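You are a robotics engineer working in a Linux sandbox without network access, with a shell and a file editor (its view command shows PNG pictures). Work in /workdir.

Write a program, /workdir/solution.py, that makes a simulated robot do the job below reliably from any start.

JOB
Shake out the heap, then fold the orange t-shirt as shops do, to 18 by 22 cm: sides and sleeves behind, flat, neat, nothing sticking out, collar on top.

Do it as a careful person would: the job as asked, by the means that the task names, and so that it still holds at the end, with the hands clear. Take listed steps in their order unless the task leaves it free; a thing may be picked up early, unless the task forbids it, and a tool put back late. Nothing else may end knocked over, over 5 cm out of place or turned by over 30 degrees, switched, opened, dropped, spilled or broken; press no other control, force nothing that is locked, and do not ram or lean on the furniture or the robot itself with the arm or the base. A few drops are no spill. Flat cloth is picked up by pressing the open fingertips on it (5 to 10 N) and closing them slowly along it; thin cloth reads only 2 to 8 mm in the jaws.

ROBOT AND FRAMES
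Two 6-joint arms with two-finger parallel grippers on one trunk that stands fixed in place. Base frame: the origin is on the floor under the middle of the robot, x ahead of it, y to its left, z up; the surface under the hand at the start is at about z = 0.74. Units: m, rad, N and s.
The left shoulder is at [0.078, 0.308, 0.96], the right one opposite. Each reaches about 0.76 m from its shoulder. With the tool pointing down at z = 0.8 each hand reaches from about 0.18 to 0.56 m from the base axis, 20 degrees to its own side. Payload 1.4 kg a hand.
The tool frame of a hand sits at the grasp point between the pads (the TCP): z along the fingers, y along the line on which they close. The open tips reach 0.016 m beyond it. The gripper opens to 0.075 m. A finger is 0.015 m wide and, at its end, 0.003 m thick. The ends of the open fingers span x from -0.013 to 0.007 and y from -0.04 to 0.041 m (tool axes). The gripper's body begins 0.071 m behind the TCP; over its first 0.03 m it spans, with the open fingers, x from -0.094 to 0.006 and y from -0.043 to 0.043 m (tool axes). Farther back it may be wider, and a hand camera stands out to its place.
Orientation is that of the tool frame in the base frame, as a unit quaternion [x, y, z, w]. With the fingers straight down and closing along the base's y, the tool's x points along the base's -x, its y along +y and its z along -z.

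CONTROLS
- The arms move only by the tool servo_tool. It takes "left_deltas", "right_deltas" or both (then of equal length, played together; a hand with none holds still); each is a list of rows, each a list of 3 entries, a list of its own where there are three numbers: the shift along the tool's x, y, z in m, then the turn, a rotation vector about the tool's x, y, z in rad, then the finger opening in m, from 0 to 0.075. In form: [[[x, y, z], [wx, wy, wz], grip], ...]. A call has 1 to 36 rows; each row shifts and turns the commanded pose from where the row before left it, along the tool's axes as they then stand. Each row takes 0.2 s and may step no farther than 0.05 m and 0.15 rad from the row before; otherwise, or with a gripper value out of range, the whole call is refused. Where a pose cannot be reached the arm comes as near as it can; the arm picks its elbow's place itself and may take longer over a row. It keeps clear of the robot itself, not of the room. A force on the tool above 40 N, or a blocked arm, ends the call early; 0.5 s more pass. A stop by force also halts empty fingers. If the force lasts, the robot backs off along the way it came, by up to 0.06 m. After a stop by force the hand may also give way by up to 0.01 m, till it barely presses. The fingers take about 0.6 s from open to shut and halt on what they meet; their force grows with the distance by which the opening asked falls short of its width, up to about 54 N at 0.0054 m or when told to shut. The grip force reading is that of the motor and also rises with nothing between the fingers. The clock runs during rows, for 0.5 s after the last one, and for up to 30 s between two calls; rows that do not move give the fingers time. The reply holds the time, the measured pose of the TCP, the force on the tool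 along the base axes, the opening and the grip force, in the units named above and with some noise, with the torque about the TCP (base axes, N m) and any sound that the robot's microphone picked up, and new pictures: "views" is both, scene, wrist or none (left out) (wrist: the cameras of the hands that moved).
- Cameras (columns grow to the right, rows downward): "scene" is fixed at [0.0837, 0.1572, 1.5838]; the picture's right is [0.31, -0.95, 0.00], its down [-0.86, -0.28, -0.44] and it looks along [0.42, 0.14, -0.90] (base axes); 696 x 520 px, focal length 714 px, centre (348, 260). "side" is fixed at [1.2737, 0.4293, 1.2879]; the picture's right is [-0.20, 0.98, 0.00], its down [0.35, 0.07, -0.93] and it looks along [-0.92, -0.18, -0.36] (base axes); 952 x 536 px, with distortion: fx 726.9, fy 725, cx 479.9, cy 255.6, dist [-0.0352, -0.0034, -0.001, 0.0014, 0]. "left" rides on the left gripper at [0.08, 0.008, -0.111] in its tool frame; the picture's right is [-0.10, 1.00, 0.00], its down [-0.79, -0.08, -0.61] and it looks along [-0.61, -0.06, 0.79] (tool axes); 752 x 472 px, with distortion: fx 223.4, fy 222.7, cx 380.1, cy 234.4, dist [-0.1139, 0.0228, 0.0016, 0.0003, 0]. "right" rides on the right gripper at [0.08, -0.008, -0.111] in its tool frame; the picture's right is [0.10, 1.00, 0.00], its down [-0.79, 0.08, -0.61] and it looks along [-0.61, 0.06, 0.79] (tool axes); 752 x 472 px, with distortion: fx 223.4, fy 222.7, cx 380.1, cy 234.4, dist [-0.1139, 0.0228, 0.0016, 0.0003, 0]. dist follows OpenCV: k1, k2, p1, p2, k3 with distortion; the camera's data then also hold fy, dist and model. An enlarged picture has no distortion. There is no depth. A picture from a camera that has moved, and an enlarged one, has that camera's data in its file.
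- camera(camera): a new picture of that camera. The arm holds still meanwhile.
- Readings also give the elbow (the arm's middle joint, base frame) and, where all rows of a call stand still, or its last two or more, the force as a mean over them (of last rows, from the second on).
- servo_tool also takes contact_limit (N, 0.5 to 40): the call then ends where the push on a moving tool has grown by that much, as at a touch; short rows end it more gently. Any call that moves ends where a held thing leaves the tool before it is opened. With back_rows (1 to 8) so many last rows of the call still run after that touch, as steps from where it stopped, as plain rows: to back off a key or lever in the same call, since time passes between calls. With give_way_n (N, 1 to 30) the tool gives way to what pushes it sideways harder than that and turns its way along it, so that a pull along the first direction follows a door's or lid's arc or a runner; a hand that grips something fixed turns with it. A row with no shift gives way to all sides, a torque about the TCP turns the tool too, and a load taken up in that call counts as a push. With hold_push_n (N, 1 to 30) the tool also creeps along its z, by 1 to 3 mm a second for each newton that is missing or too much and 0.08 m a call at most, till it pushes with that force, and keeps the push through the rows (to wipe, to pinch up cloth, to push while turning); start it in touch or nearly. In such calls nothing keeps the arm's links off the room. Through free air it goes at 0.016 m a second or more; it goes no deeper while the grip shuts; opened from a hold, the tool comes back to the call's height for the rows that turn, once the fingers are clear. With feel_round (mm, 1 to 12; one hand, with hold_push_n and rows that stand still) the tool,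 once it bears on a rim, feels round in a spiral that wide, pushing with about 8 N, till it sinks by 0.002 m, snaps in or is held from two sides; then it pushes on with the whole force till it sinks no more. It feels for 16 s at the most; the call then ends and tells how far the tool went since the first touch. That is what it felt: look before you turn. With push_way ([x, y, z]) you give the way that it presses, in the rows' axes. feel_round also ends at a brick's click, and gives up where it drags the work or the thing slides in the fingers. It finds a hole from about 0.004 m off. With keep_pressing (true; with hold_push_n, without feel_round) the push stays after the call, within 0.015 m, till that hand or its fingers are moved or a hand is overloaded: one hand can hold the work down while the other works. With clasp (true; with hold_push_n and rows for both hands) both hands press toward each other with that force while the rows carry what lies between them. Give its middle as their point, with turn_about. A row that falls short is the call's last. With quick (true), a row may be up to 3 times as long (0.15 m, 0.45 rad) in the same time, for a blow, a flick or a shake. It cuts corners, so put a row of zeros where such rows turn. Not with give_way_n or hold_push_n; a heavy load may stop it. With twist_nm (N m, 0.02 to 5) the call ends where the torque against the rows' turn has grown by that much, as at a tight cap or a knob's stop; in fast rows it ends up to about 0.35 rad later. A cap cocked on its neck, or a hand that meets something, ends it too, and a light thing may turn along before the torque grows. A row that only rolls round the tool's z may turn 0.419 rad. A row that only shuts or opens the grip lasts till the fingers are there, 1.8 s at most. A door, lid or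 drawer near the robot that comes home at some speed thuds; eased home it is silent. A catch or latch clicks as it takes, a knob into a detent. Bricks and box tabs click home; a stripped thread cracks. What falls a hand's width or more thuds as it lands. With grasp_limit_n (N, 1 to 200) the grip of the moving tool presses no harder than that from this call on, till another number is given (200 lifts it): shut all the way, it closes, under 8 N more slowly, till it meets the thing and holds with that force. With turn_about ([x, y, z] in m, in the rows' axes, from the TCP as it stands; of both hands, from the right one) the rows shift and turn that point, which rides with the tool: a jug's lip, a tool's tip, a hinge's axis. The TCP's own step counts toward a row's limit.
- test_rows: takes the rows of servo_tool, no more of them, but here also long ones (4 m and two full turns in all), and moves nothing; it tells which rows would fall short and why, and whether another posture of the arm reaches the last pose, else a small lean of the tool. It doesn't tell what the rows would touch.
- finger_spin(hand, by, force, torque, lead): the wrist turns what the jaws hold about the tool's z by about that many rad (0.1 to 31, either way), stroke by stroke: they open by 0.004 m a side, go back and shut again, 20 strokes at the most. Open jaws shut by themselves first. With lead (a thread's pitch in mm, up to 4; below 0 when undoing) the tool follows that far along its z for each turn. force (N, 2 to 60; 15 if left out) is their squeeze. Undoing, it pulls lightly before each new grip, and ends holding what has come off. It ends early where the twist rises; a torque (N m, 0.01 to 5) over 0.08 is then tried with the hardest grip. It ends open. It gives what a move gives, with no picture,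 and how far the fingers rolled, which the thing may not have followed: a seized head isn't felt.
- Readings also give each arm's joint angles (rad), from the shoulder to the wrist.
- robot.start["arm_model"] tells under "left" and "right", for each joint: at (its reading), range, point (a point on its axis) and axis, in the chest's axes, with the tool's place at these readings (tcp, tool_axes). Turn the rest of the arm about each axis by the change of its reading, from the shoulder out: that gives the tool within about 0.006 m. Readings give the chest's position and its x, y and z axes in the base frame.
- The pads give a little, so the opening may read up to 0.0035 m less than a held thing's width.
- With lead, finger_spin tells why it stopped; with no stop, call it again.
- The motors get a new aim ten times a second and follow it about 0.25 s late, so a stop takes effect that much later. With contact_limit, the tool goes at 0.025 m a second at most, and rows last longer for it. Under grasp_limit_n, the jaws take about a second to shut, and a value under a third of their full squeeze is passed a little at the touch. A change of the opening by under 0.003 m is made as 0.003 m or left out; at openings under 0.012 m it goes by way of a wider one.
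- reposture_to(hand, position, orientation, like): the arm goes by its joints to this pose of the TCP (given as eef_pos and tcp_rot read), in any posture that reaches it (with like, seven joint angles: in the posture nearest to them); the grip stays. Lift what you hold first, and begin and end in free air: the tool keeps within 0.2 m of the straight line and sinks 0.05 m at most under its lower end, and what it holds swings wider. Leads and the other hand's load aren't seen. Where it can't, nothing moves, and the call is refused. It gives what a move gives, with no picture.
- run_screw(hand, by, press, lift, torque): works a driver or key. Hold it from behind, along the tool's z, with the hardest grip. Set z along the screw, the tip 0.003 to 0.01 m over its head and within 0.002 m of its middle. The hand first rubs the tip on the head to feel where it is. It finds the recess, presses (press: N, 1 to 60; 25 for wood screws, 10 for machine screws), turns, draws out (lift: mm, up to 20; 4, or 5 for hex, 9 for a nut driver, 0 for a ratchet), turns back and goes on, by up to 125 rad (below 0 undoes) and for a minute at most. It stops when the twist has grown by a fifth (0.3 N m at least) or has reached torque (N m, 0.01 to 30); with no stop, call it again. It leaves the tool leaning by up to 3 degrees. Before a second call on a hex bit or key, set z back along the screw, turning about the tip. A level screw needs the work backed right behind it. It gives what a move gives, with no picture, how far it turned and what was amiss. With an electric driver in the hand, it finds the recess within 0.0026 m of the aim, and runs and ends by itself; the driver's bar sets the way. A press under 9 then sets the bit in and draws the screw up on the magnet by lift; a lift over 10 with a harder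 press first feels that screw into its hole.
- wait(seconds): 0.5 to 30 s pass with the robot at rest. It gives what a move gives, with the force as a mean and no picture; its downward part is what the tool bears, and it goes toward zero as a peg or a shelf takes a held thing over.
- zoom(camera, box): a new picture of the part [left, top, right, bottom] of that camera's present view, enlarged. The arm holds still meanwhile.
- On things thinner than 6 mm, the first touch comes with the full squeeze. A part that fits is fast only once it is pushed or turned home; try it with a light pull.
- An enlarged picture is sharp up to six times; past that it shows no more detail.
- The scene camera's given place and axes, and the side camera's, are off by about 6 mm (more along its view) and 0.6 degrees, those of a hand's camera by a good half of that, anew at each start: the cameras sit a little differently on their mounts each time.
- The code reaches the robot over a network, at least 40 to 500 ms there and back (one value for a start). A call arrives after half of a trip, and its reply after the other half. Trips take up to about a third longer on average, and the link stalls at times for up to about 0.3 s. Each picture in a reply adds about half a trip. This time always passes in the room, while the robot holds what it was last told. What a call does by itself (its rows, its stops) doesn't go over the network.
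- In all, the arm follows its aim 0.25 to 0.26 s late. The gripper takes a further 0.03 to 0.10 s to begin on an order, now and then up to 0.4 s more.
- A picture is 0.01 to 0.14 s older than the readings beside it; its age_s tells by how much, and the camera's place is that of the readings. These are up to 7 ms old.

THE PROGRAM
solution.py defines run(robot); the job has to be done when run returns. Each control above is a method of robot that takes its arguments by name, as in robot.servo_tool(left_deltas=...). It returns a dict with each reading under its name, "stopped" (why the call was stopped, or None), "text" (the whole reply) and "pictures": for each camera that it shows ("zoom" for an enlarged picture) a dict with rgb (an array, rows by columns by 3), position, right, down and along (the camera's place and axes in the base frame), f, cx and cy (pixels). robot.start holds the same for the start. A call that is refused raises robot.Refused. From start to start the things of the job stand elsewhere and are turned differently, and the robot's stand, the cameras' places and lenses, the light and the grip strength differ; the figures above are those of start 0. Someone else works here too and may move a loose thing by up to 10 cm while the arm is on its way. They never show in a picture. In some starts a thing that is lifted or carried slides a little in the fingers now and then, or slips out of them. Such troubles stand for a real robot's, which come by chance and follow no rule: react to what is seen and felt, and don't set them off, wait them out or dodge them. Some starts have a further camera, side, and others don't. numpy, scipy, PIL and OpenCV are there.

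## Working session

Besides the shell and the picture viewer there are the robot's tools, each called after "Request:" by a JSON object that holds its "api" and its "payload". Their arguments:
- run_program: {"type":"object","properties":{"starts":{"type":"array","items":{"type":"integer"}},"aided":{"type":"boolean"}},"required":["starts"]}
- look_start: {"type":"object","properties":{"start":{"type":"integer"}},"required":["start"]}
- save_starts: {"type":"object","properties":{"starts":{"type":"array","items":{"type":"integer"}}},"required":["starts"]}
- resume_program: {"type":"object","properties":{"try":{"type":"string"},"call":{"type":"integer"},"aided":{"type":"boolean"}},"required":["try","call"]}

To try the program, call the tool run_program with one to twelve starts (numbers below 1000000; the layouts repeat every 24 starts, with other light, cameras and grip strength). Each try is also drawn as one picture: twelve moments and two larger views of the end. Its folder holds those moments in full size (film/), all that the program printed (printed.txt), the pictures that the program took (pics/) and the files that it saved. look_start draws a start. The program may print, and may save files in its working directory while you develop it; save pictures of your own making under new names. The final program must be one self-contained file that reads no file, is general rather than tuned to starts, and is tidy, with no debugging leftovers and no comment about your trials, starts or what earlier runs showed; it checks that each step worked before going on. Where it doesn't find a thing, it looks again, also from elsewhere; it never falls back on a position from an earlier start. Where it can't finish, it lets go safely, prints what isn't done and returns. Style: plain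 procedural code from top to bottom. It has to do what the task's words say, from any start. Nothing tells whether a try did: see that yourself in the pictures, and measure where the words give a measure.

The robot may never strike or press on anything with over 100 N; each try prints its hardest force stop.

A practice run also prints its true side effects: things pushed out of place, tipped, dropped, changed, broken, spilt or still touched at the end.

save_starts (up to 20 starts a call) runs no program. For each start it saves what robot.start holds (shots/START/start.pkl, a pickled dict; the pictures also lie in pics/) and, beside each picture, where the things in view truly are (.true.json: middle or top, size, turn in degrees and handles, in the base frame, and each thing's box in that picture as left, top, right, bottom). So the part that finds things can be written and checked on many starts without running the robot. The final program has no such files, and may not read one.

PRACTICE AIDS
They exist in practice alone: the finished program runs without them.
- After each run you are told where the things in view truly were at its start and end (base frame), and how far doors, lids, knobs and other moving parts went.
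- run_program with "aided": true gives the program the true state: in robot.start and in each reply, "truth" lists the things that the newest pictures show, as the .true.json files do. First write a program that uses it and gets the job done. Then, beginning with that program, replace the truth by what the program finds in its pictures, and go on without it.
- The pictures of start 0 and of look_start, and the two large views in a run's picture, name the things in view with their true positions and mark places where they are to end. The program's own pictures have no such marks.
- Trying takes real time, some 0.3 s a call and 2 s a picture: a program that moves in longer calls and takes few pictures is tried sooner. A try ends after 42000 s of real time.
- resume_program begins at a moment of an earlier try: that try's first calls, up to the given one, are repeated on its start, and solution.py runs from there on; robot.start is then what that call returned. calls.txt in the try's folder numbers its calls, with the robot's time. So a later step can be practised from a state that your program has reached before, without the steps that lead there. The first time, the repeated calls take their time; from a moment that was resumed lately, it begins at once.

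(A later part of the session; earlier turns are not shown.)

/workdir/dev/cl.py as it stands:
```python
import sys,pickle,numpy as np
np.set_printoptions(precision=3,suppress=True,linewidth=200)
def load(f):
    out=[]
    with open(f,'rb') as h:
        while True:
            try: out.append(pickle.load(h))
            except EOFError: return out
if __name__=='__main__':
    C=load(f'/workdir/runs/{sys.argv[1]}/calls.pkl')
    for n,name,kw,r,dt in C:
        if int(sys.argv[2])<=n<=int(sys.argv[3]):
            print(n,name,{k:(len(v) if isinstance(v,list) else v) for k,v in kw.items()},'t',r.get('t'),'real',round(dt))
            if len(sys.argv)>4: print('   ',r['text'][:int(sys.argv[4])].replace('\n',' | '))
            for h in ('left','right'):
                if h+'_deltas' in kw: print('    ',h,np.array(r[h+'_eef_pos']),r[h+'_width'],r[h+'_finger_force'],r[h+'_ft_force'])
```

```bash
cd /workdir/dev; cat mock.py; cat vis.py; cat ../runs/017_start90/log.txt | cut -c1-220
```

```text
import sys,os,pickle,shutil,numpy as np,cv2,time
from scipy.spatial.transform import Rotation as Rot
sys.path.insert(0,'/workdir/dev'); import lib0
S=pickle.load(open('/workdir/shots/0/start.pkl','rb'))
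rng=np.random.default_rng(0)
tex=cv2.GaussianBlur(rng.normal(size=(1500,1800)).astype(np.float32),(0,0),2.5); tex/=tex.std()
GROUND=np.clip(np.array([125,155,140])*(1+0.03*tex[...,None]),0,255).astype(np.uint8)
def gp(p): return np.round((np.array(p)[...,::-1]+[0.6,0.3])*1000).astype(np.int32)
XB,YB,YE=map(float,os.environ.get('BASIN','0.49,0.15,0.8').split(','))
cv2.fillPoly(GROUND,[gp([[XB,YB],[XB+.24,YB],[XB+.24,YB-.31],[XB,YB-.31]])],(240,240,240))
GROUND[:400]=60; GROUND[:,int((YE+0.6)*1000):]=60
half=np.array([[0.15,0],[0.15,0.275],[0.18,0.25],[0.24,0.322],[0.053,0.44],[0.0,0.425]])
OUT=np.vstack([half,half[-2::-1]*[-1,1]])
class Mock:
    class Refused(Exception): pass
    def __init__(s,G):
        s.G=G; s.pose={h:[np.array(S[h+'_eef_pos']),Rot.from_quat(S[h+'_tcp_rot']).as_matrix(),0.075] for h in ('left','right')}; s.t=0; s.rays={}; s.sides=0; s.poses=[]
        s.frame=None; s.stage('survey'); s.start=s.reply(['left','right','scene'])
    def show(s,poly): s.im=GROUND.copy(); cv2.fillPoly(s.im,[gp(poly)],(220,120,70))
    def stage(s,name):
        s.name=name; s.later=None; G=s.G
        if name=='survey': s.show([[.3,.52],[.42,.47],[.47,.38],[.44,.31],[.32,.34]])
        if name=='ends': s.show([[.3,.52],[.42,.47],[.45,.36],[.38,.2],[.34,.13],[.31,.2],[.28,.35]])
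        if name=='tail2': s.show([[.33,.34],[.4,.2],[.31,-.0],[.26,.2]] if s.pose['left'][0][2]>1.2 else [[.33,.28],[.4,.1],[.31,-.1],[.26,.1]])
        if name=='pair': s.show([[.26,.28],[.43,.28],[.43,-.02],[.26,-.02]])
        if name=='hem':
            s.show(G['placed'](G['frame_at']((0.72,0.11),np.pi),np.clip(OUT,[-1,.25],[1,1])))
        near=np.clip(OUT,[-.09,0],[1,1]); near[7]=[-.09,.417]; near[8]=[-.09,.3]
        strip=np.array([[.09,0],[.09,.417],[.053,.44],[0,.425],[-.053,.44],[-.09,.417],[-.09,0]])
        if name=='long': s.turns=0
        if name=='turn': s.turns+=1
        if name=='flat':
            s.frame=G['lay_place'](0.32,(0.08,0)) if s.turns<1 else G['lay_place'](0.31,(0.08,0)) if s.turns<2 else G['lay_place'](0.33,(-0.08,0))
            s.show(G['placed'](s.frame,near))
            if s.turns==1: cv2.fillPoly(s.im,[gp(G['placed'](s.frame,[[-.03,.2],[.03,.2],[.03,.23],[-.03,.23]]))],(230,210,70))
        if name=='far': s.later=strip.copy(); s.later[0]=[.155,0]; s.later=np.insert(s.later,1,[[.155,.1],[.09,.26]],0)
        if name=='tuck': s.later=strip
        if name=='drag': s.frame=G['frame_at']((0.318,-0.135),np.pi/2+float(os.environ.get('SKEW',0))); s.later=strip
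        if name=='nudge': s.frame=G['frame_at']((0.318,-0.135),np.pi/2); s.later=strip
        if name=='end': s.show(G['placed'](s.frame,np.minimum(strip,[1,.22])))
    def pic(s,c):
        d=dict(S['pictures'][c]); H,W=d['rgb'].shape[:2]; A=np.array([d[k] for k in ('right','down','along')]).T; C=np.array(d['position'])
        if c!='scene':
            R0=Rot.from_quat(S[c+'_tcp_rot']).as_matrix(); T=s.pose[c][1]@R0.T; A=T@A; C=s.pose[c][0]+T@(C-S[c+'_eef_pos'])
        if c not in s.rays:
            uv=np.stack(np.meshgrid(np.arange(W),np.arange(H)),-1).reshape(-1,1,2)+0.5
            K=np.array([[d['f'],0,d['cx']],[0,d.get('fy',d['f']),d['cy']],[0,0,1]])
            xy=cv2.undistortPointsIter(uv,K,np.array(d.get('dist',np.zeros(5)),float),None,None,(1,30,0)).reshape(H,W,2); s.rays[c]=np.dstack([xy,np.ones((H,W))])
        v=s.rays[c]@A.T; k=(0.74-C[2])/np.minimum(v[...,2],-1e-3); g=C[:2]+v[...,:2]*k[...,None]
        d['rgb']=cv2.remap(s.im,((g[...,::-1]+[0.6,0.3])*1000).astype(np.float32),None,cv2.INTER_LINEAR)
        d['position']=C; d['right'],d['down'],d['along']=A.T; return d
    def reply(s,cams):
        if len(cams)>1 and s.pose['left'][2]==0 and s.pose['left'][0][2]>0.95 and getattr(s,'later',None) is not None: s.show(s.G['placed'](s.frame,s.later))
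        r={'t':round(s.t,1),'stopped':None,'text':'','pictures':{c:s.pic(c) for c in cams}}
        for h,(p,R,g) in s.pose.items():
            r.update({h+'_eef_pos':list(p),h+'_tcp_rot':Rot.from_matrix(R).as_quat(),h+'_width':0 if getattr(s,'empty',None)==h else max(g,0.004),h+'_finger_force':50.,h+'_ft_force':[0,0,0]})
        l,rr=np.array(r['left_eef_pos']),np.array(r['right_eef_pos']); d=l-rr; L=np.linalg.norm(d); taut={'long':0.41,'pair':0.47,'hem':0.225,'turn':0.405}.get(s.name,9)
        if L>taut and l[2]>1: r['left_eef_pos']=l-d/L*min(L-taut,0.02)
        c=np.zeros((5,3))
        if s.name=='pair': c[:4]=[[.26,.21,.74],[.26,-.09,.74],rr,l]
        r['truth']=[dict(name='shirt',own_corners=c[:4].tolist(),neck=c[4].tolist(),lies_open=0.9,top_z=0.75)]
        return r
    def servo_tool(s,views='none',quick=False,**kw):
        hands=[h for h in s.pose if h+'_deltas' in kw]; assert len({len(kw[h+'_deltas']) for h in hands})==1
        rows=kw[hands[0]+'_deltas']; assert 1<=len(rows)<=36
        for k in range(len(rows)):
            for h in hands:
                d,w,g=kw[h+'_deltas'][k]
                assert np.linalg.norm(d)<=0.05*(1+2*quick) and np.linalg.norm(w)<=0.15*(1+2*quick) and 0<=g<=0.075,(d,w,g)
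                p,R,_=s.pose[h]; s.pose[h]=[p+R@d,R@Rot.from_rotvec(w).as_matrix(),g]
                m,q=lib0.ik(h,*s.pose[h][:2]); hull=s.pose[h][0]+s.G['HULL']@s.pose[h][1].T
                if m<0: print('UNREACHABLE',s.name,round(s.t,1),h,s.pose[h][0],round(m,2),q)
                if np.all(hull<[0.15,0.45,0.87],1).any() or hull[:,2].min()<0.745: print('HULL',s.name,round(s.t,1),h,s.pose[h][0],hull[:,2].min())
            H=[s.pose[h][0]+np.vstack([s.G['HULL'],[0,0,0]])@s.pose[h][1].T for h in s.pose]; gap=np.linalg.norm(H[0][:,None]-H[1],axis=2).min()
            if gap<(0.015 if s.name in ('drag','half','end') else 0.045): print('CLOSE',s.name,round(s.t,1),round(gap,3))
        s.poses.append((s.name,{h:list(p) for h,p in s.pose.items()}))
        s.t+=0.2*len(rows)+0.7
        if os.environ.get('SLIP','').startswith(s.name+':') and quick and len(rows)>6 and s.pose['left'][0][2]>1 and not hasattr(s,'slipped'): s.slipped=s.empty=os.environ['SLIP'].split(':')[1]
        if getattr(s,'empty',None) and s.pose[s.empty][2]>0: s.empty=None
        return s.reply({'none':[],'wrist':hands,'both':hands+['scene'],'scene':['scene']}[views])
    def camera(s,camera): return {'pictures':{camera:s.pic(camera)}}
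    def wait(s,seconds): s.t+=seconds; return s.reply([])
if __name__=='__main__':
  for n in sys.argv[1:]:
    d=f'/tmp/000_start{n}'; shutil.rmtree(d,ignore_errors=True); os.makedirs(d); os.chdir(d)
    G={}; exec(compile(open('/workdir/solution.py').read(),'/workdir/solution.py','exec'),G); m=Mock(G); G['DEV']['mock']=m; G['run'](m); print(n,'time',m.t); os.system('grep SETBACK log.txt')
    pickle.dump(m.poses,open('poses.pkl','wb'))
import numpy as np, cv2, json, pickle
def load(path):
    d=json.load(open(path+'.json')); d['rgb']=cv2.imread(path+'.png')[:,:,::-1].copy()
    for k in ('position','right','down','along'): d[k]=np.array(d[k])
    return d
def project(pic,P):
    d=np.asarray(P,float)-pic['position']
    z=d@pic['along']; zz=np.where(z>1e-3,z,1e-3); x=d@pic['right']/zz; y=d@pic['down']/zz
    r2=x*x+y*y; ok=(z>1e-3)&(r2<6)
    if 'dist' in pic and pic['dist'] is not None:
        k1,k2,p1,p2,k3=pic['dist']; s=1+k1*r2+k2*r2*r2+k3*r2**3
        x,y=x*s+2*p1*x*y+p2*(r2+2*x*x), y*s+p1*(r2+2*y*y)+2*p2*x*y
    uv=np.stack([pic['cx']+pic['f']*x,pic['cy']+pic.get('fy',pic['f'])*y],-1)
    uv[~ok]=-1e4
    return uv
X1,X0,Y1,Y0=0.9,0.0,0.8,-0.4
def top(pic,res=0.002,z=0.741):
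    xs=np.arange(X1,X0,-res); ys=np.arange(Y1,Y0,-res)
    X,Y=np.meshgrid(xs,ys,indexing='ij')
    uv=project(pic,np.stack([X,Y,np.full_like(X,z)],-1)).astype(np.float32)-0.5
    return cv2.remap(pic['rgb'],uv[...,0],uv[...,1],cv2.INTER_LINEAR)
def px(p,res=0.002): return (int(round((Y1-p[1])/res)),int(round((X1-p[0])/res)))
def grid(im,res=0.002):
    im=im.copy()
    for x in np.arange(X0,X1,0.1):
        for y in np.arange(Y0,Y1,0.1): cv2.circle(im,px((x,y),res),1,(255,255,0),-1)
        cv2.putText(im,f'{x:.1f}',(0,px((x,0),res)[1]),0,0.4,(255,255,0),1)
    for y in np.arange(Y0,Y1,0.1): cv2.putText(im,f'{y:.1f}',(px((0,y),res)[0]-10,10),0,0.4,(255,255,0),1)
    return im
def sheet(ims,cols,name,scale=1):
    H=max(i.shape[0] for i in ims);W=max(i.shape[1] for i in ims)
    rows=(len(ims)+cols-1)//cols
    o=np.zeros((rows*H,cols*W,3),np.uint8)
    for i,x in enumerate(ims): o[i//cols*H:i//cols*H+x.shape[0],i%cols*W:i%cols*W+x.shape[1]]=x
    if scale!=1: o=cv2.resize(o,None,fx=scale,fy=scale,interpolation=cv2.INTER_AREA)
    cv2.imwrite('/workdir/view/'+name,o[:,:,::-1])
[0 t0] {'shake': 'f', 'uH': 0.09, 'slope': 0.12, 'taut': 0.004, 'wipe': 1, 'uL': 0.095, 'uR': 0.095, 'aside': 0.026, 'landing': 0.03, 'arch': 0.25}
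[2 t4.9] survey [511, 389, 475, 503, 497, 449, 384] {'left': array([-0.295, -0.042], dtype=float32), 'right': array([-0.303,  0.079], dtype=float32), 'scene': array([-0.286,  0.058], dtype=float32)}
[3 t9.1]   pinch left [0.426 0.207] moved [ 2.4 -4. ] agreed 68.0 shift [ 1.561 -1.314  1.618]
[4 t12.2]   closed left bite 0.028 0.009 head 9 tilt 0.12 off 0 lag [ 2.739  3.502 16.648] 9.8 w 0.002 50.8
[7 t21.0] ends look [0, 71, 81] area 0.0494 open 0.34 top 0.821 [0.292 0.3   0.742 0.366 0.245 0.741 0.345 0.053 0.741 0.339 0.391 0.741 0.469 0.204 0.742]
[8 t23.9]   pinch left [0.333 0.414] moved [-1.2 -0.4] agreed 98.0 shift [ 2.098 -2.577  1.355]
[8 t23.9]   pinch right [0.356 0.04 ] moved [-5.2  1.2] agreed 94.0 shift [ 2.164 -1.313 -4.84 ]
[9 t27.3]   closed left bite 0.028 0.009 head 14 tilt 0.04 off 0 lag [ 3.655 -5.022 13.239] 8.7 w 0.0023 45.8
[9 t27.3]   closed right bite 0.028 0.009 head -14 tilt 0.04 off 0 lag [ 5.475  8.046 15.665] 5.7 w 0.002 51.0
[10 t31.1]   stretch 0.3436 0.3438
[11 t31.9]   stretch 0.3756 0.3729
[12 t32.6]   stretch 0.4076 0.4046
[13 t33.4]   stretch 0.4396 0.4365
[14 t34.2]   stretch 0.4716 0.466
[15 t35.0]   stretch 0.5036 0.4919
[15 t35.0]   shake pair open 0.19 top 1.197 [ 0.329  0.261  0.892  0.323 -0.021  0.908  0.35  -0.103  1.178  0.35   0.366  1.163  0.372  0.125  1.081]
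[16 t37.2]   shook f open 0.31 top 1.195 [ 0.289  0.265  0.901  0.261 -0.012  0.918  0.348 -0.105  1.177  0.353  0.364  1.166  0.371  0.129  1.077]
[17 t38.2]   settled open 0.22 top 1.196 [ 0.326  0.271  0.889  0.296 -0.026  0.907  0.349 -0.105  1.176  0.353  0.364  1.166  0.35   0.13   1.073]
[18 t41.0] pair [(3, 0.032), (2, 0.024)] 0.4919 open 0.48 top 0.879 [ 0.289  0.277  0.742  0.298 -0.025  0.751  0.478 -0.105  0.859  0.471  0.361  0.845  0.473  0.128  0.756]
[20 t45.1]   pinch left [0.288 0.257] moved [-2.378 -0.089] agreed 41.0 shift [0.071 1.01  1.06 ]
[20 t45.1]   pinch right [0.296 0.046] moved [-8.263 -0.311] agreed 27.0 shift [ 1.138  1.533 -3.272]
[21 t48.4]   closed left bite 0.028 0.009 head -88 tilt 0.28 off 0 lag [17.671 -0.29  12.761] 16.4 w 0.0026 50.9
[21 t48.4]   closed right bite 0.028 0.009 head 92 tilt 0.28 off 0 lag [ 9.257  8.953 15.77 ] 5.8 w 0.0023 50.6
[22 t51.7]   stretch 0.2115 0.2115
[23 t52.6]   stretch 0.2435 0.2385
[24 t53.4]   stretch 0.2755 0.2585
[24 t53.4]   shake hem open 0.14 top 1.283 [ 0.33   0.256  1.255  0.303  0.02   1.252  0.324 -0.025  0.913  0.315  0.282  0.934  0.309  0.143  0.851]
[25 t55.5]   shook f open 0.14 top 1.286 [ 0.328  0.255  1.258  0.303  0.017  1.238  0.288 -0.003  0.915  0.303  0.272  0.931  0.275  0.129  0.853]
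[26 t56.5]   settled open 0.12 top 1.284 [ 0.331  0.255  1.255  0.303  0.02   1.243  0.325 -0.017  0.909  0.326  0.266  0.926  0.321  0.129  0.845]
[27 t59.7] hem [(0, 0.021), (1, 0.048)] 0.2585 open 0.48 top 0.963 [ 0.488  0.251  0.946  0.466  0.014  0.932  0.343 -0.033  0.747  0.339  0.281  0.742  0.236  0.123  0.743]
[29 t64.0]   pinch left [0.243 0.066] moved [-0.225 -0.123] agreed 56.0 shift [ 2.578 -1.59   0.095]
[30 t67.0]   closed left bite 0.028 0.009 head -36 tilt 0.2 off 0 lag [ 1.392 -0.546 14.919] 8.1 w 0.0026 50.9
[31 t68.2] place [0.31 0.13] 89.9544 0.0001
[32 t71.9]   stretch 0.3606 0.3571
[33 t72.7]   stretch 0.3926 0.387
[34 t73.4]   stretch 0.4246 0.4114
[34 t73.4]   shake long open 0.24 top 1.285 [0.484 0.304 1.037 0.364 0.108 1.138 0.382 0.439 1.109 0.46  0.512 0.991 0.405 0.532 1.246]
[35 t75.8]   shook f open 0.28 top 1.289 [0.369 0.214 0.954 0.373 0.114 1.117 0.346 0.417 1.129 0.361 0.466 1.005 0.404 0.532 1.254]
[36 t76.8]   settled open 0.21 top 1.286 [0.451 0.211 0.948 0.368 0.109 1.129 0.377 0.43  1.111 0.403 0.493 0.992 0.403 0.53  1.252]
[36 t76.8] spread 0.4114
[37 t82.1] laid 0.4154 [('left', array([0.257, 0.556, 0.764]), 0.0026), ('right', array([0.231, 0.154, 0.771]), 0.002)] open 0.65 top 0.768 [0.455 0.154 0.765 0.195 0.139 0.747 0.346 0.411 0.741 0.523 0.463 0.743 0.288 0
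[40 t91.3] flat look [66, 90, 0, 71, 104] area 0.1087 open 0.71 top 0.767 [0.461 0.151 0.757 0.174 0.15  0.746 0.345 0.41  0.741 0.522 0.463 0.743 0.289 0.565 0.742]
[40 t91.3]   print [np.int64(0), np.int64(0), np.int64(0), np.int64(0), np.int64(0)]
[40 t91.3] fit 0.0047 [0.321 0.123] 96 face_up False true -1.0
[40 t91.3]   profile [0.005 0.442] [-0.129 -0.125 -0.098 -0.079 -0.064 -0.05  -0.034  0.155  0.158  0.157  0.155  0.216  0.234  0.146]
[41 t94.1]   pinch left [0.374 0.544] moved [-0.413 -0.94 ] agreed 68.0 shift [ 1.658 -4.575  0.525]
[41 t94.1]   pinch right [0.414 0.141] moved [ 0.257 -2.579] agreed 42.0 shift [ 5.567 -3.698 -4.126]
[42 t97.3]   closed left bite 0.028 0.009 head -24 tilt 0.04 off 3 lag [ 0.104 -1.774 16.721] 7.3 w 0.0023 50.9
[42 t97.3]   closed right bite 0.028 0.009 head 6 tilt 0.52 off 0 lag [ 9.78  13.095 24.739] 5.2 w 0.002 51.2
[42 t97.3]   T holds [array([0.08 , 0.389]), array([0.095, 0.034])] edge 0.1569
[42 t97.3] place [0.31 0.13] 89.9544 0.0001
[43 t100.4]   stretch 0.3755 0.3735
[44 t101.2]   stretch 0.4075 0.3984
[45 t101.9]   stretch 0.4395 0.4147
[45 t101.9]   shake turn open 0.23 top 1.181 [0.435 0.132 1.176 0.375 0.127 0.925 0.362 0.44  0.849 0.468 0.468 1.054 0.386 0.543 1.085]
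[46 t104.4]   shook f open 0.47 top 1.193 [0.437 0.13  1.191 0.295 0.118 0.968 0.258 0.431 0.901 0.525 0.452 1.085 0.385 0.536 1.077]
[47 t105.4]   settled open 0.28 top 1.186 [0.441 0.137 1.185 0.346 0.118 0.933 0.341 0.436 0.833 0.448 0.463 1.041 0.383 0.54  1.075]
[47 t105.4] spread 0.4147
[48 t110.2] laid 0.4187 [('left', array([0.232, 0.555, 0.763]), 0.0023), ('right', array([0.238, 0.16 , 0.774]), 0.002)] open 0.67 top 0.774 [0.252 0.162 0.768 0.446 0.158 0.742 0.52  0.49  0.748 0.386 0.482 0.763 0.272 
[51 t119.5] flat look [72, 99, 0, 77, 107] area 0.1041 open 0.68 top 0.774 [0.268 0.153 0.757 0.44  0.162 0.742 0.518 0.492 0.747 0.382 0.482 0.764 0.273 0.572 0.754]
[51 t119.5]   print [np.int64(0), np.int64(81), np.int64(120), np.int64(46), np.int64(91)]
[51 t119.5] fit 0.0049 [0.289 0.151] 91 face_up True true 1.0
[51 t119.5]   profile [0.001 0.423] [-0.087 -0.08  -0.078 -0.075 -0.072 -0.07  -0.067  0.159  0.158  0.158  0.158  0.2    0.236  0.19 ]
[52 t122.2]   pinch left [0.374 0.555] moved [-1.24 -2.25] agreed 69.0 shift [ 3.125 -4.492  0.762]
[52 t122.2]   pinch right [0.384 0.158] moved [ 0.019 -2.108] agreed 59.0 shift [ 4.718 -2.897 -5.229]
[53 t125.5]   closed left bite 0.028 0.009 head -29 tilt 0.04 off 3 lag [ 1.087 -0.336 16.932] 9.2 w 0.0023 50.8
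[53 t125.5]   closed right bite 0.028 0.009 head 1 tilt 0.52 off 0 lag [ 9.827 13.678 23.054] 4.5 w 0.003 50.7
[53 t125.5]   T holds [array([0.074, 0.377]), array([0.095, 0.032])] edge 0.157
[53 t125.5] place [0.33 0.17] 89.9544 0.0042
[54 t128.7]   stretch 0.3667 0.3653
[55 t129.5]   stretch 0.3987 0.392
[56 t130.4]   stretch 0.4307 0.4072
[56 t130.4]   shake turn open 0.18 top 1.18 [0.373 0.168 0.924 0.427 0.163 1.149 0.44  0.5   1.04  0.374 0.489 0.837 0.397 0.582 1.073]
[57 t132.8]   shook f open 0.35 top 1.193 [0.319 0.165 0.949 0.416 0.162 1.16  0.503 0.49  1.073 0.276 0.495 0.902 0.401 0.582 1.07 ]
[58 t133.7]   settled open 0.2 top 1.193 [0.375 0.158 0.928 0.419 0.162 1.161 0.435 0.498 1.04  0.344 0.481 0.832 0.398 0.583 1.07 ]
[58 t133.7] spread 0.4072
[59 t138.5] laid 0.4112 [('left', array([0.254, 0.593, 0.764]), 0.002), ('right', array([0.257, 0.2  , 0.772]), 0.003)] open 0.7 top 0.766 [0.465 0.188 0.742 0.29  0.192 0.756 0.401 0.529 0.751 0.553 0.517 0.744 0.31  0.
[62 t147.7] flat look [76, 98, 0, 83, 99] area 0.109 open 0.72 top 0.763 [0.458 0.188 0.742 0.3   0.191 0.752 0.396 0.528 0.751 0.547 0.518 0.744 0.305 0.606 0.742]
[62 t147.7]   print [np.int64(0), np.int64(0), np.int64(0), np.int64(0), np.int64(0)]
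[62 t147.7] fit 0.0034 [0.317 0.183] 91 face_up False true -1.0
[62 t147.7]   profile [0.001 0.429] [-0.088 -0.086 -0.085 -0.085 -0.082 -0.082 -0.077  0.154  0.156  0.157  0.159  0.204  0.242  0.173]
[63 t150.6]   pinch left [0.557 0.51 ] moved [-2.8  0.8] agreed 74.0 shift [ 2.547 -2.594  0.312]
[64 t153.7]   closed left bite 0.028 0.009 head 89 tilt 0.28 off 0 lag [ 0.725  1.023 23.541] 6.6 w 0.002 50.1
[65 t156.9]   over [('left', array([0.286, 0.506, 0.77 ]), array([3.785, 0.672, 2.735]), 0.002)]
[68 t162.4] far look [80, 113, 0, 90, 81] area 0.0788 open 0.52 top 0.767 [0.412 0.184 0.76  0.3   0.194 0.752 0.403 0.527 0.752 0.285 0.51  0.759 0.318 0.608 0.742]
[68 t162.4]   profile [-0.003  0.427] [-0.091 -0.088 -0.088 -0.087 -0.084 -0.084 -0.083  0.115  0.108  0.1    0.095  0.091  0.089  0.087]
[69 t165.0]   pinch left [0.432 0.211] moved [-3.851  0.082] agreed 54.0 shift [0.715 1.654 1.367]
[70 t167.9]   closed left bite 0.028 0.009 head -91 tilt 0.28 off 0 lag [-0.996 -1.435 16.831] 9.8 w 0.0036 50.9
[71 t169.7]   over [('left', array([0.399, 0.214, 0.768]), array([ 1.312, -0.465,  2.19 ]), 0.0036)]
[74 t174.6] tuck look [84, 115, 0, 88, 79] area 0.0767 open 0.51 top 0.769 [0.387 0.185 0.755 0.313 0.192 0.751 0.404 0.527 0.752 0.285 0.506 0.759 0.317 0.607 0.742]
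[74 t174.6]   profile [-0.005  0.425] [-0.091 -0.091 -0.091 -0.09  -0.09  -0.087 -0.085  0.089  0.093  0.093  0.09   0.088  0.087  0.085]
[74 t174.6] strip [0.332 0.188] 90 0.4204
[75 t177.2]   pinch left [0.418 0.21 ] moved [-4.093 -0.03 ] agreed 54.0 shift [0.578 1.559 0.71 ]
[75 t177.2]   pinch right [0.24  0.206] moved [1.903 0.014] agreed 36.0 shift [ 5.498 -0.88  -5.822]
[76 t180.3]   closed left bite 0.028 0.009 head -90 tilt 0.52 off 0 lag [ 0.137 -3.958 17.93 ] 11.6 w 0.004 51.1
[76 t180.3]   closed right bite 0.028 0.009 head 90 tilt 0.52 off 0 lag [ 9.838 14.972 24.355] 4.8 w 0.0033 51.2
[79 t187.7] drag look [0, 79, 66] area 0.0749 open 0.49 top 0.772 [ 0.364 -0.14   0.757  0.293 -0.132  0.75   0.396  0.201  0.752  0.277  0.185  0.759  0.313  0.284  0.742]
[79 t187.7]   profile [-0.004  0.423] [-0.085 -0.088 -0.091 -0.09  -0.087 -0.088 -0.083  0.079  0.09   0.091  0.088  0.087  0.088  0.085]
[79 t187.7] strip [ 0.313 -0.134] 89 0.4212
[80 t190.4]   pinch left [0.404 0.247] moved [-1.805  0.031] agreed 31.0 shift [-0.07  -1.174  0.582]
[80 t190.4]   pinch right [0.238 0.261] moved [-1.948  0.033] agreed 37.0 shift [ 2.361  1.333 -8.066]
[81 t193.8]   closed left bite 0.028 0.009 head -91 tilt 0.52 off 0 lag [-4.298 -3.358 16.795] 11.7 w 0.004 51.4
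[81 t193.8]   closed right bite 0.028 0.009 head 89 tilt 0.52 off 0 lag [ 8.388 15.571 25.83 ] 4.9 w 0.0033 49.2
[82 t197.9]   over [('left', array([ 0.376, -0.087,  0.785]), array([-2.394,  1.294,  1.697]), 0.004), ('right', array([ 0.25 , -0.11 ,  0.795]), array([4.546, 4.93 , 3.049]), 0.0033)]
[84 t206.1] end look [0, 83, 93] area 0.0353 open 0.25 top 0.796 [ 0.406 -0.138  0.752  0.285 -0.124  0.744  0.387 -0.132  0.765  0.282 -0.134  0.749  0.306 -0.066  0.764]
[84 t206.1]   print [np.int64(226), np.int64(232), np.int64(0)]
[84 t206.1] END [0.184 0.208] 0.9226 True open 0.25 top 0.796 [ 0.406 -0.138  0.752  0.285 -0.124  0.744  0.387 -0.132  0.765  0.282 -0.134  0.749  0.306 -0.066  0.764]
```

```bash
cd /workdir/runs/017_start90; ls; ls film; cd ../010_start41; ls; ls film; cd /workdir/dev; python - <<'E'
import json,glob
print(open(glob.glob('/workdir/shots/0/pics/*scene*.true.json')[0]).read()[:3000])
E
```

```text
calls.pkl
calls.txt
film
film.png
log.txt
pics
printed.txt
solution.py
start.pkl
table.pkl
views.pkl
00_0s.png
01_18s.png
02_33s.png
03_48s.png
04_67s.png
05_88s.png
06_110s.png
07_129s.png
08_148s.png
09_170s.png
10_188s.png
11_206s.png
calls.pkl
calls.txt
film
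film.png
log.txt
pics
printed.txt
solution.py
start.pkl
table.pkl
views.pkl
00_0s.png
01_25s.png
02_39s.png
03_61s.png
04_76s.png
05_96s.png
06_116s.png
07_148s.png
08_169s.png
09_203s.png
10_222s.png
11_244s.png
{"time_s": 0.0, "things": [{"name": "orange t-shirt", "centre": [0.417, 0.351, 0.772], "corners": [[0.518, 0.3, 0.744], [0.369, 0.468, 0.748], [0.319, 0.395, 0.742], [0.488, 0.251, 0.744]], "top_z": 0.851, "own_corners": [[0.496, 0.355, 0.741], [0.424, 0.346, 0.741], [0.368, 0.449, 0.741], [0.472, 0.274, 0.741]], "lies_open": 0.2, "neck": [0.333, 0.373, 0.745], "box": [182, 211, 371, 346]}, {"name": "red mailer left inner wall", "centre": [0.34, -0.158, 0.741], "handles": [[0.34, -0.134, 0.741]], "moves": "turns", "axis": [1.0, 0.0, 0.0], "pivot": [0.34, -0.19, 0.741], "now": 0.0, "shut_open": [90.0, 0.0], "box": [637, 421, 696, 519]}, {"name": "red mailer left wall top", "centre": [0.34, -0.193, 0.741], "moves": "turns", "axis": [1.0, 0.0, 0.0], "pivot": [0.34, -0.197, 0.741], "now": 0.0, "shut_open": [90.0, 0.0]}, {"name": "red mailer left outer wall", "centre": [0.34, -0.229, 0.741], "moves": "turns", "axis": [1.0, 0.0, 0.0], "pivot": [0.34, -0.262, 0.741], "now": -0.0, "shut_open": [90.0, 0.0]}, {"name": "red mailer left front ear", "centre": [0.255, -0.241, 0.741], "handles": [[0.259, -0.223, 0.741]], "moves": "turns", "axis": [1.0, 0.0, 0.0], "pivot": [0.253, -0.265, 0.741], "now": -0.0, "shut_open": [90.0, 0.0]}, {"name": "red mailer left back ear", "centre": [0.425, -0.241, 0.741], "handles": [[0.421, -0.223, 0.741]], "moves": "turns", "axis": [1.0, 0.0, 0.0], "pivot": [0.427, -0.265, 0.741], "now": 0.0, "shut_open": [90.0, 0.0]}, {"name": "red mailer left lid wing", "centre": [0.511, -0.249, 0.741], "handles": [[0.522, -0.225, 0.741]], "moves": "turns",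 "axis": [1.0, 0.0, 0.0], "pivot": [0.51, -0.273, 0.741], "now": 0.0, "shut_open": [90.0, 0.0]}, {"name": "enamel basin", "centre": [0.654, 0.015, 0.78], "size": [0.31, 0.24, 0.08], "yaw": -88.0, "tilt": 0, "foot_top_z": [0.74, 0.82], "box": [446, 72, 696, 286]}, {"name": "red mailer front wall", "centre": [0.254, -0.35, 0.741], "moves": "turns", "axis": [0.0, 1.0, 0.0], "pivot": [0.286, -0.35, 0.741], "now": 0.0, "shut_open": [90.0, 0.0]}]}
```

```bash
cd /workdir/dev; python snaps.py a.png 4 2 '017_start9[0248]' 'half.over|end.look|drag.look' 0.15 0.55 -0.25 0.35; python snaps.py b.png 2 2.5 '010_start4[17]' 'end' 0.15 0.7 -0.25 0.65
```

```text
(no output)
```

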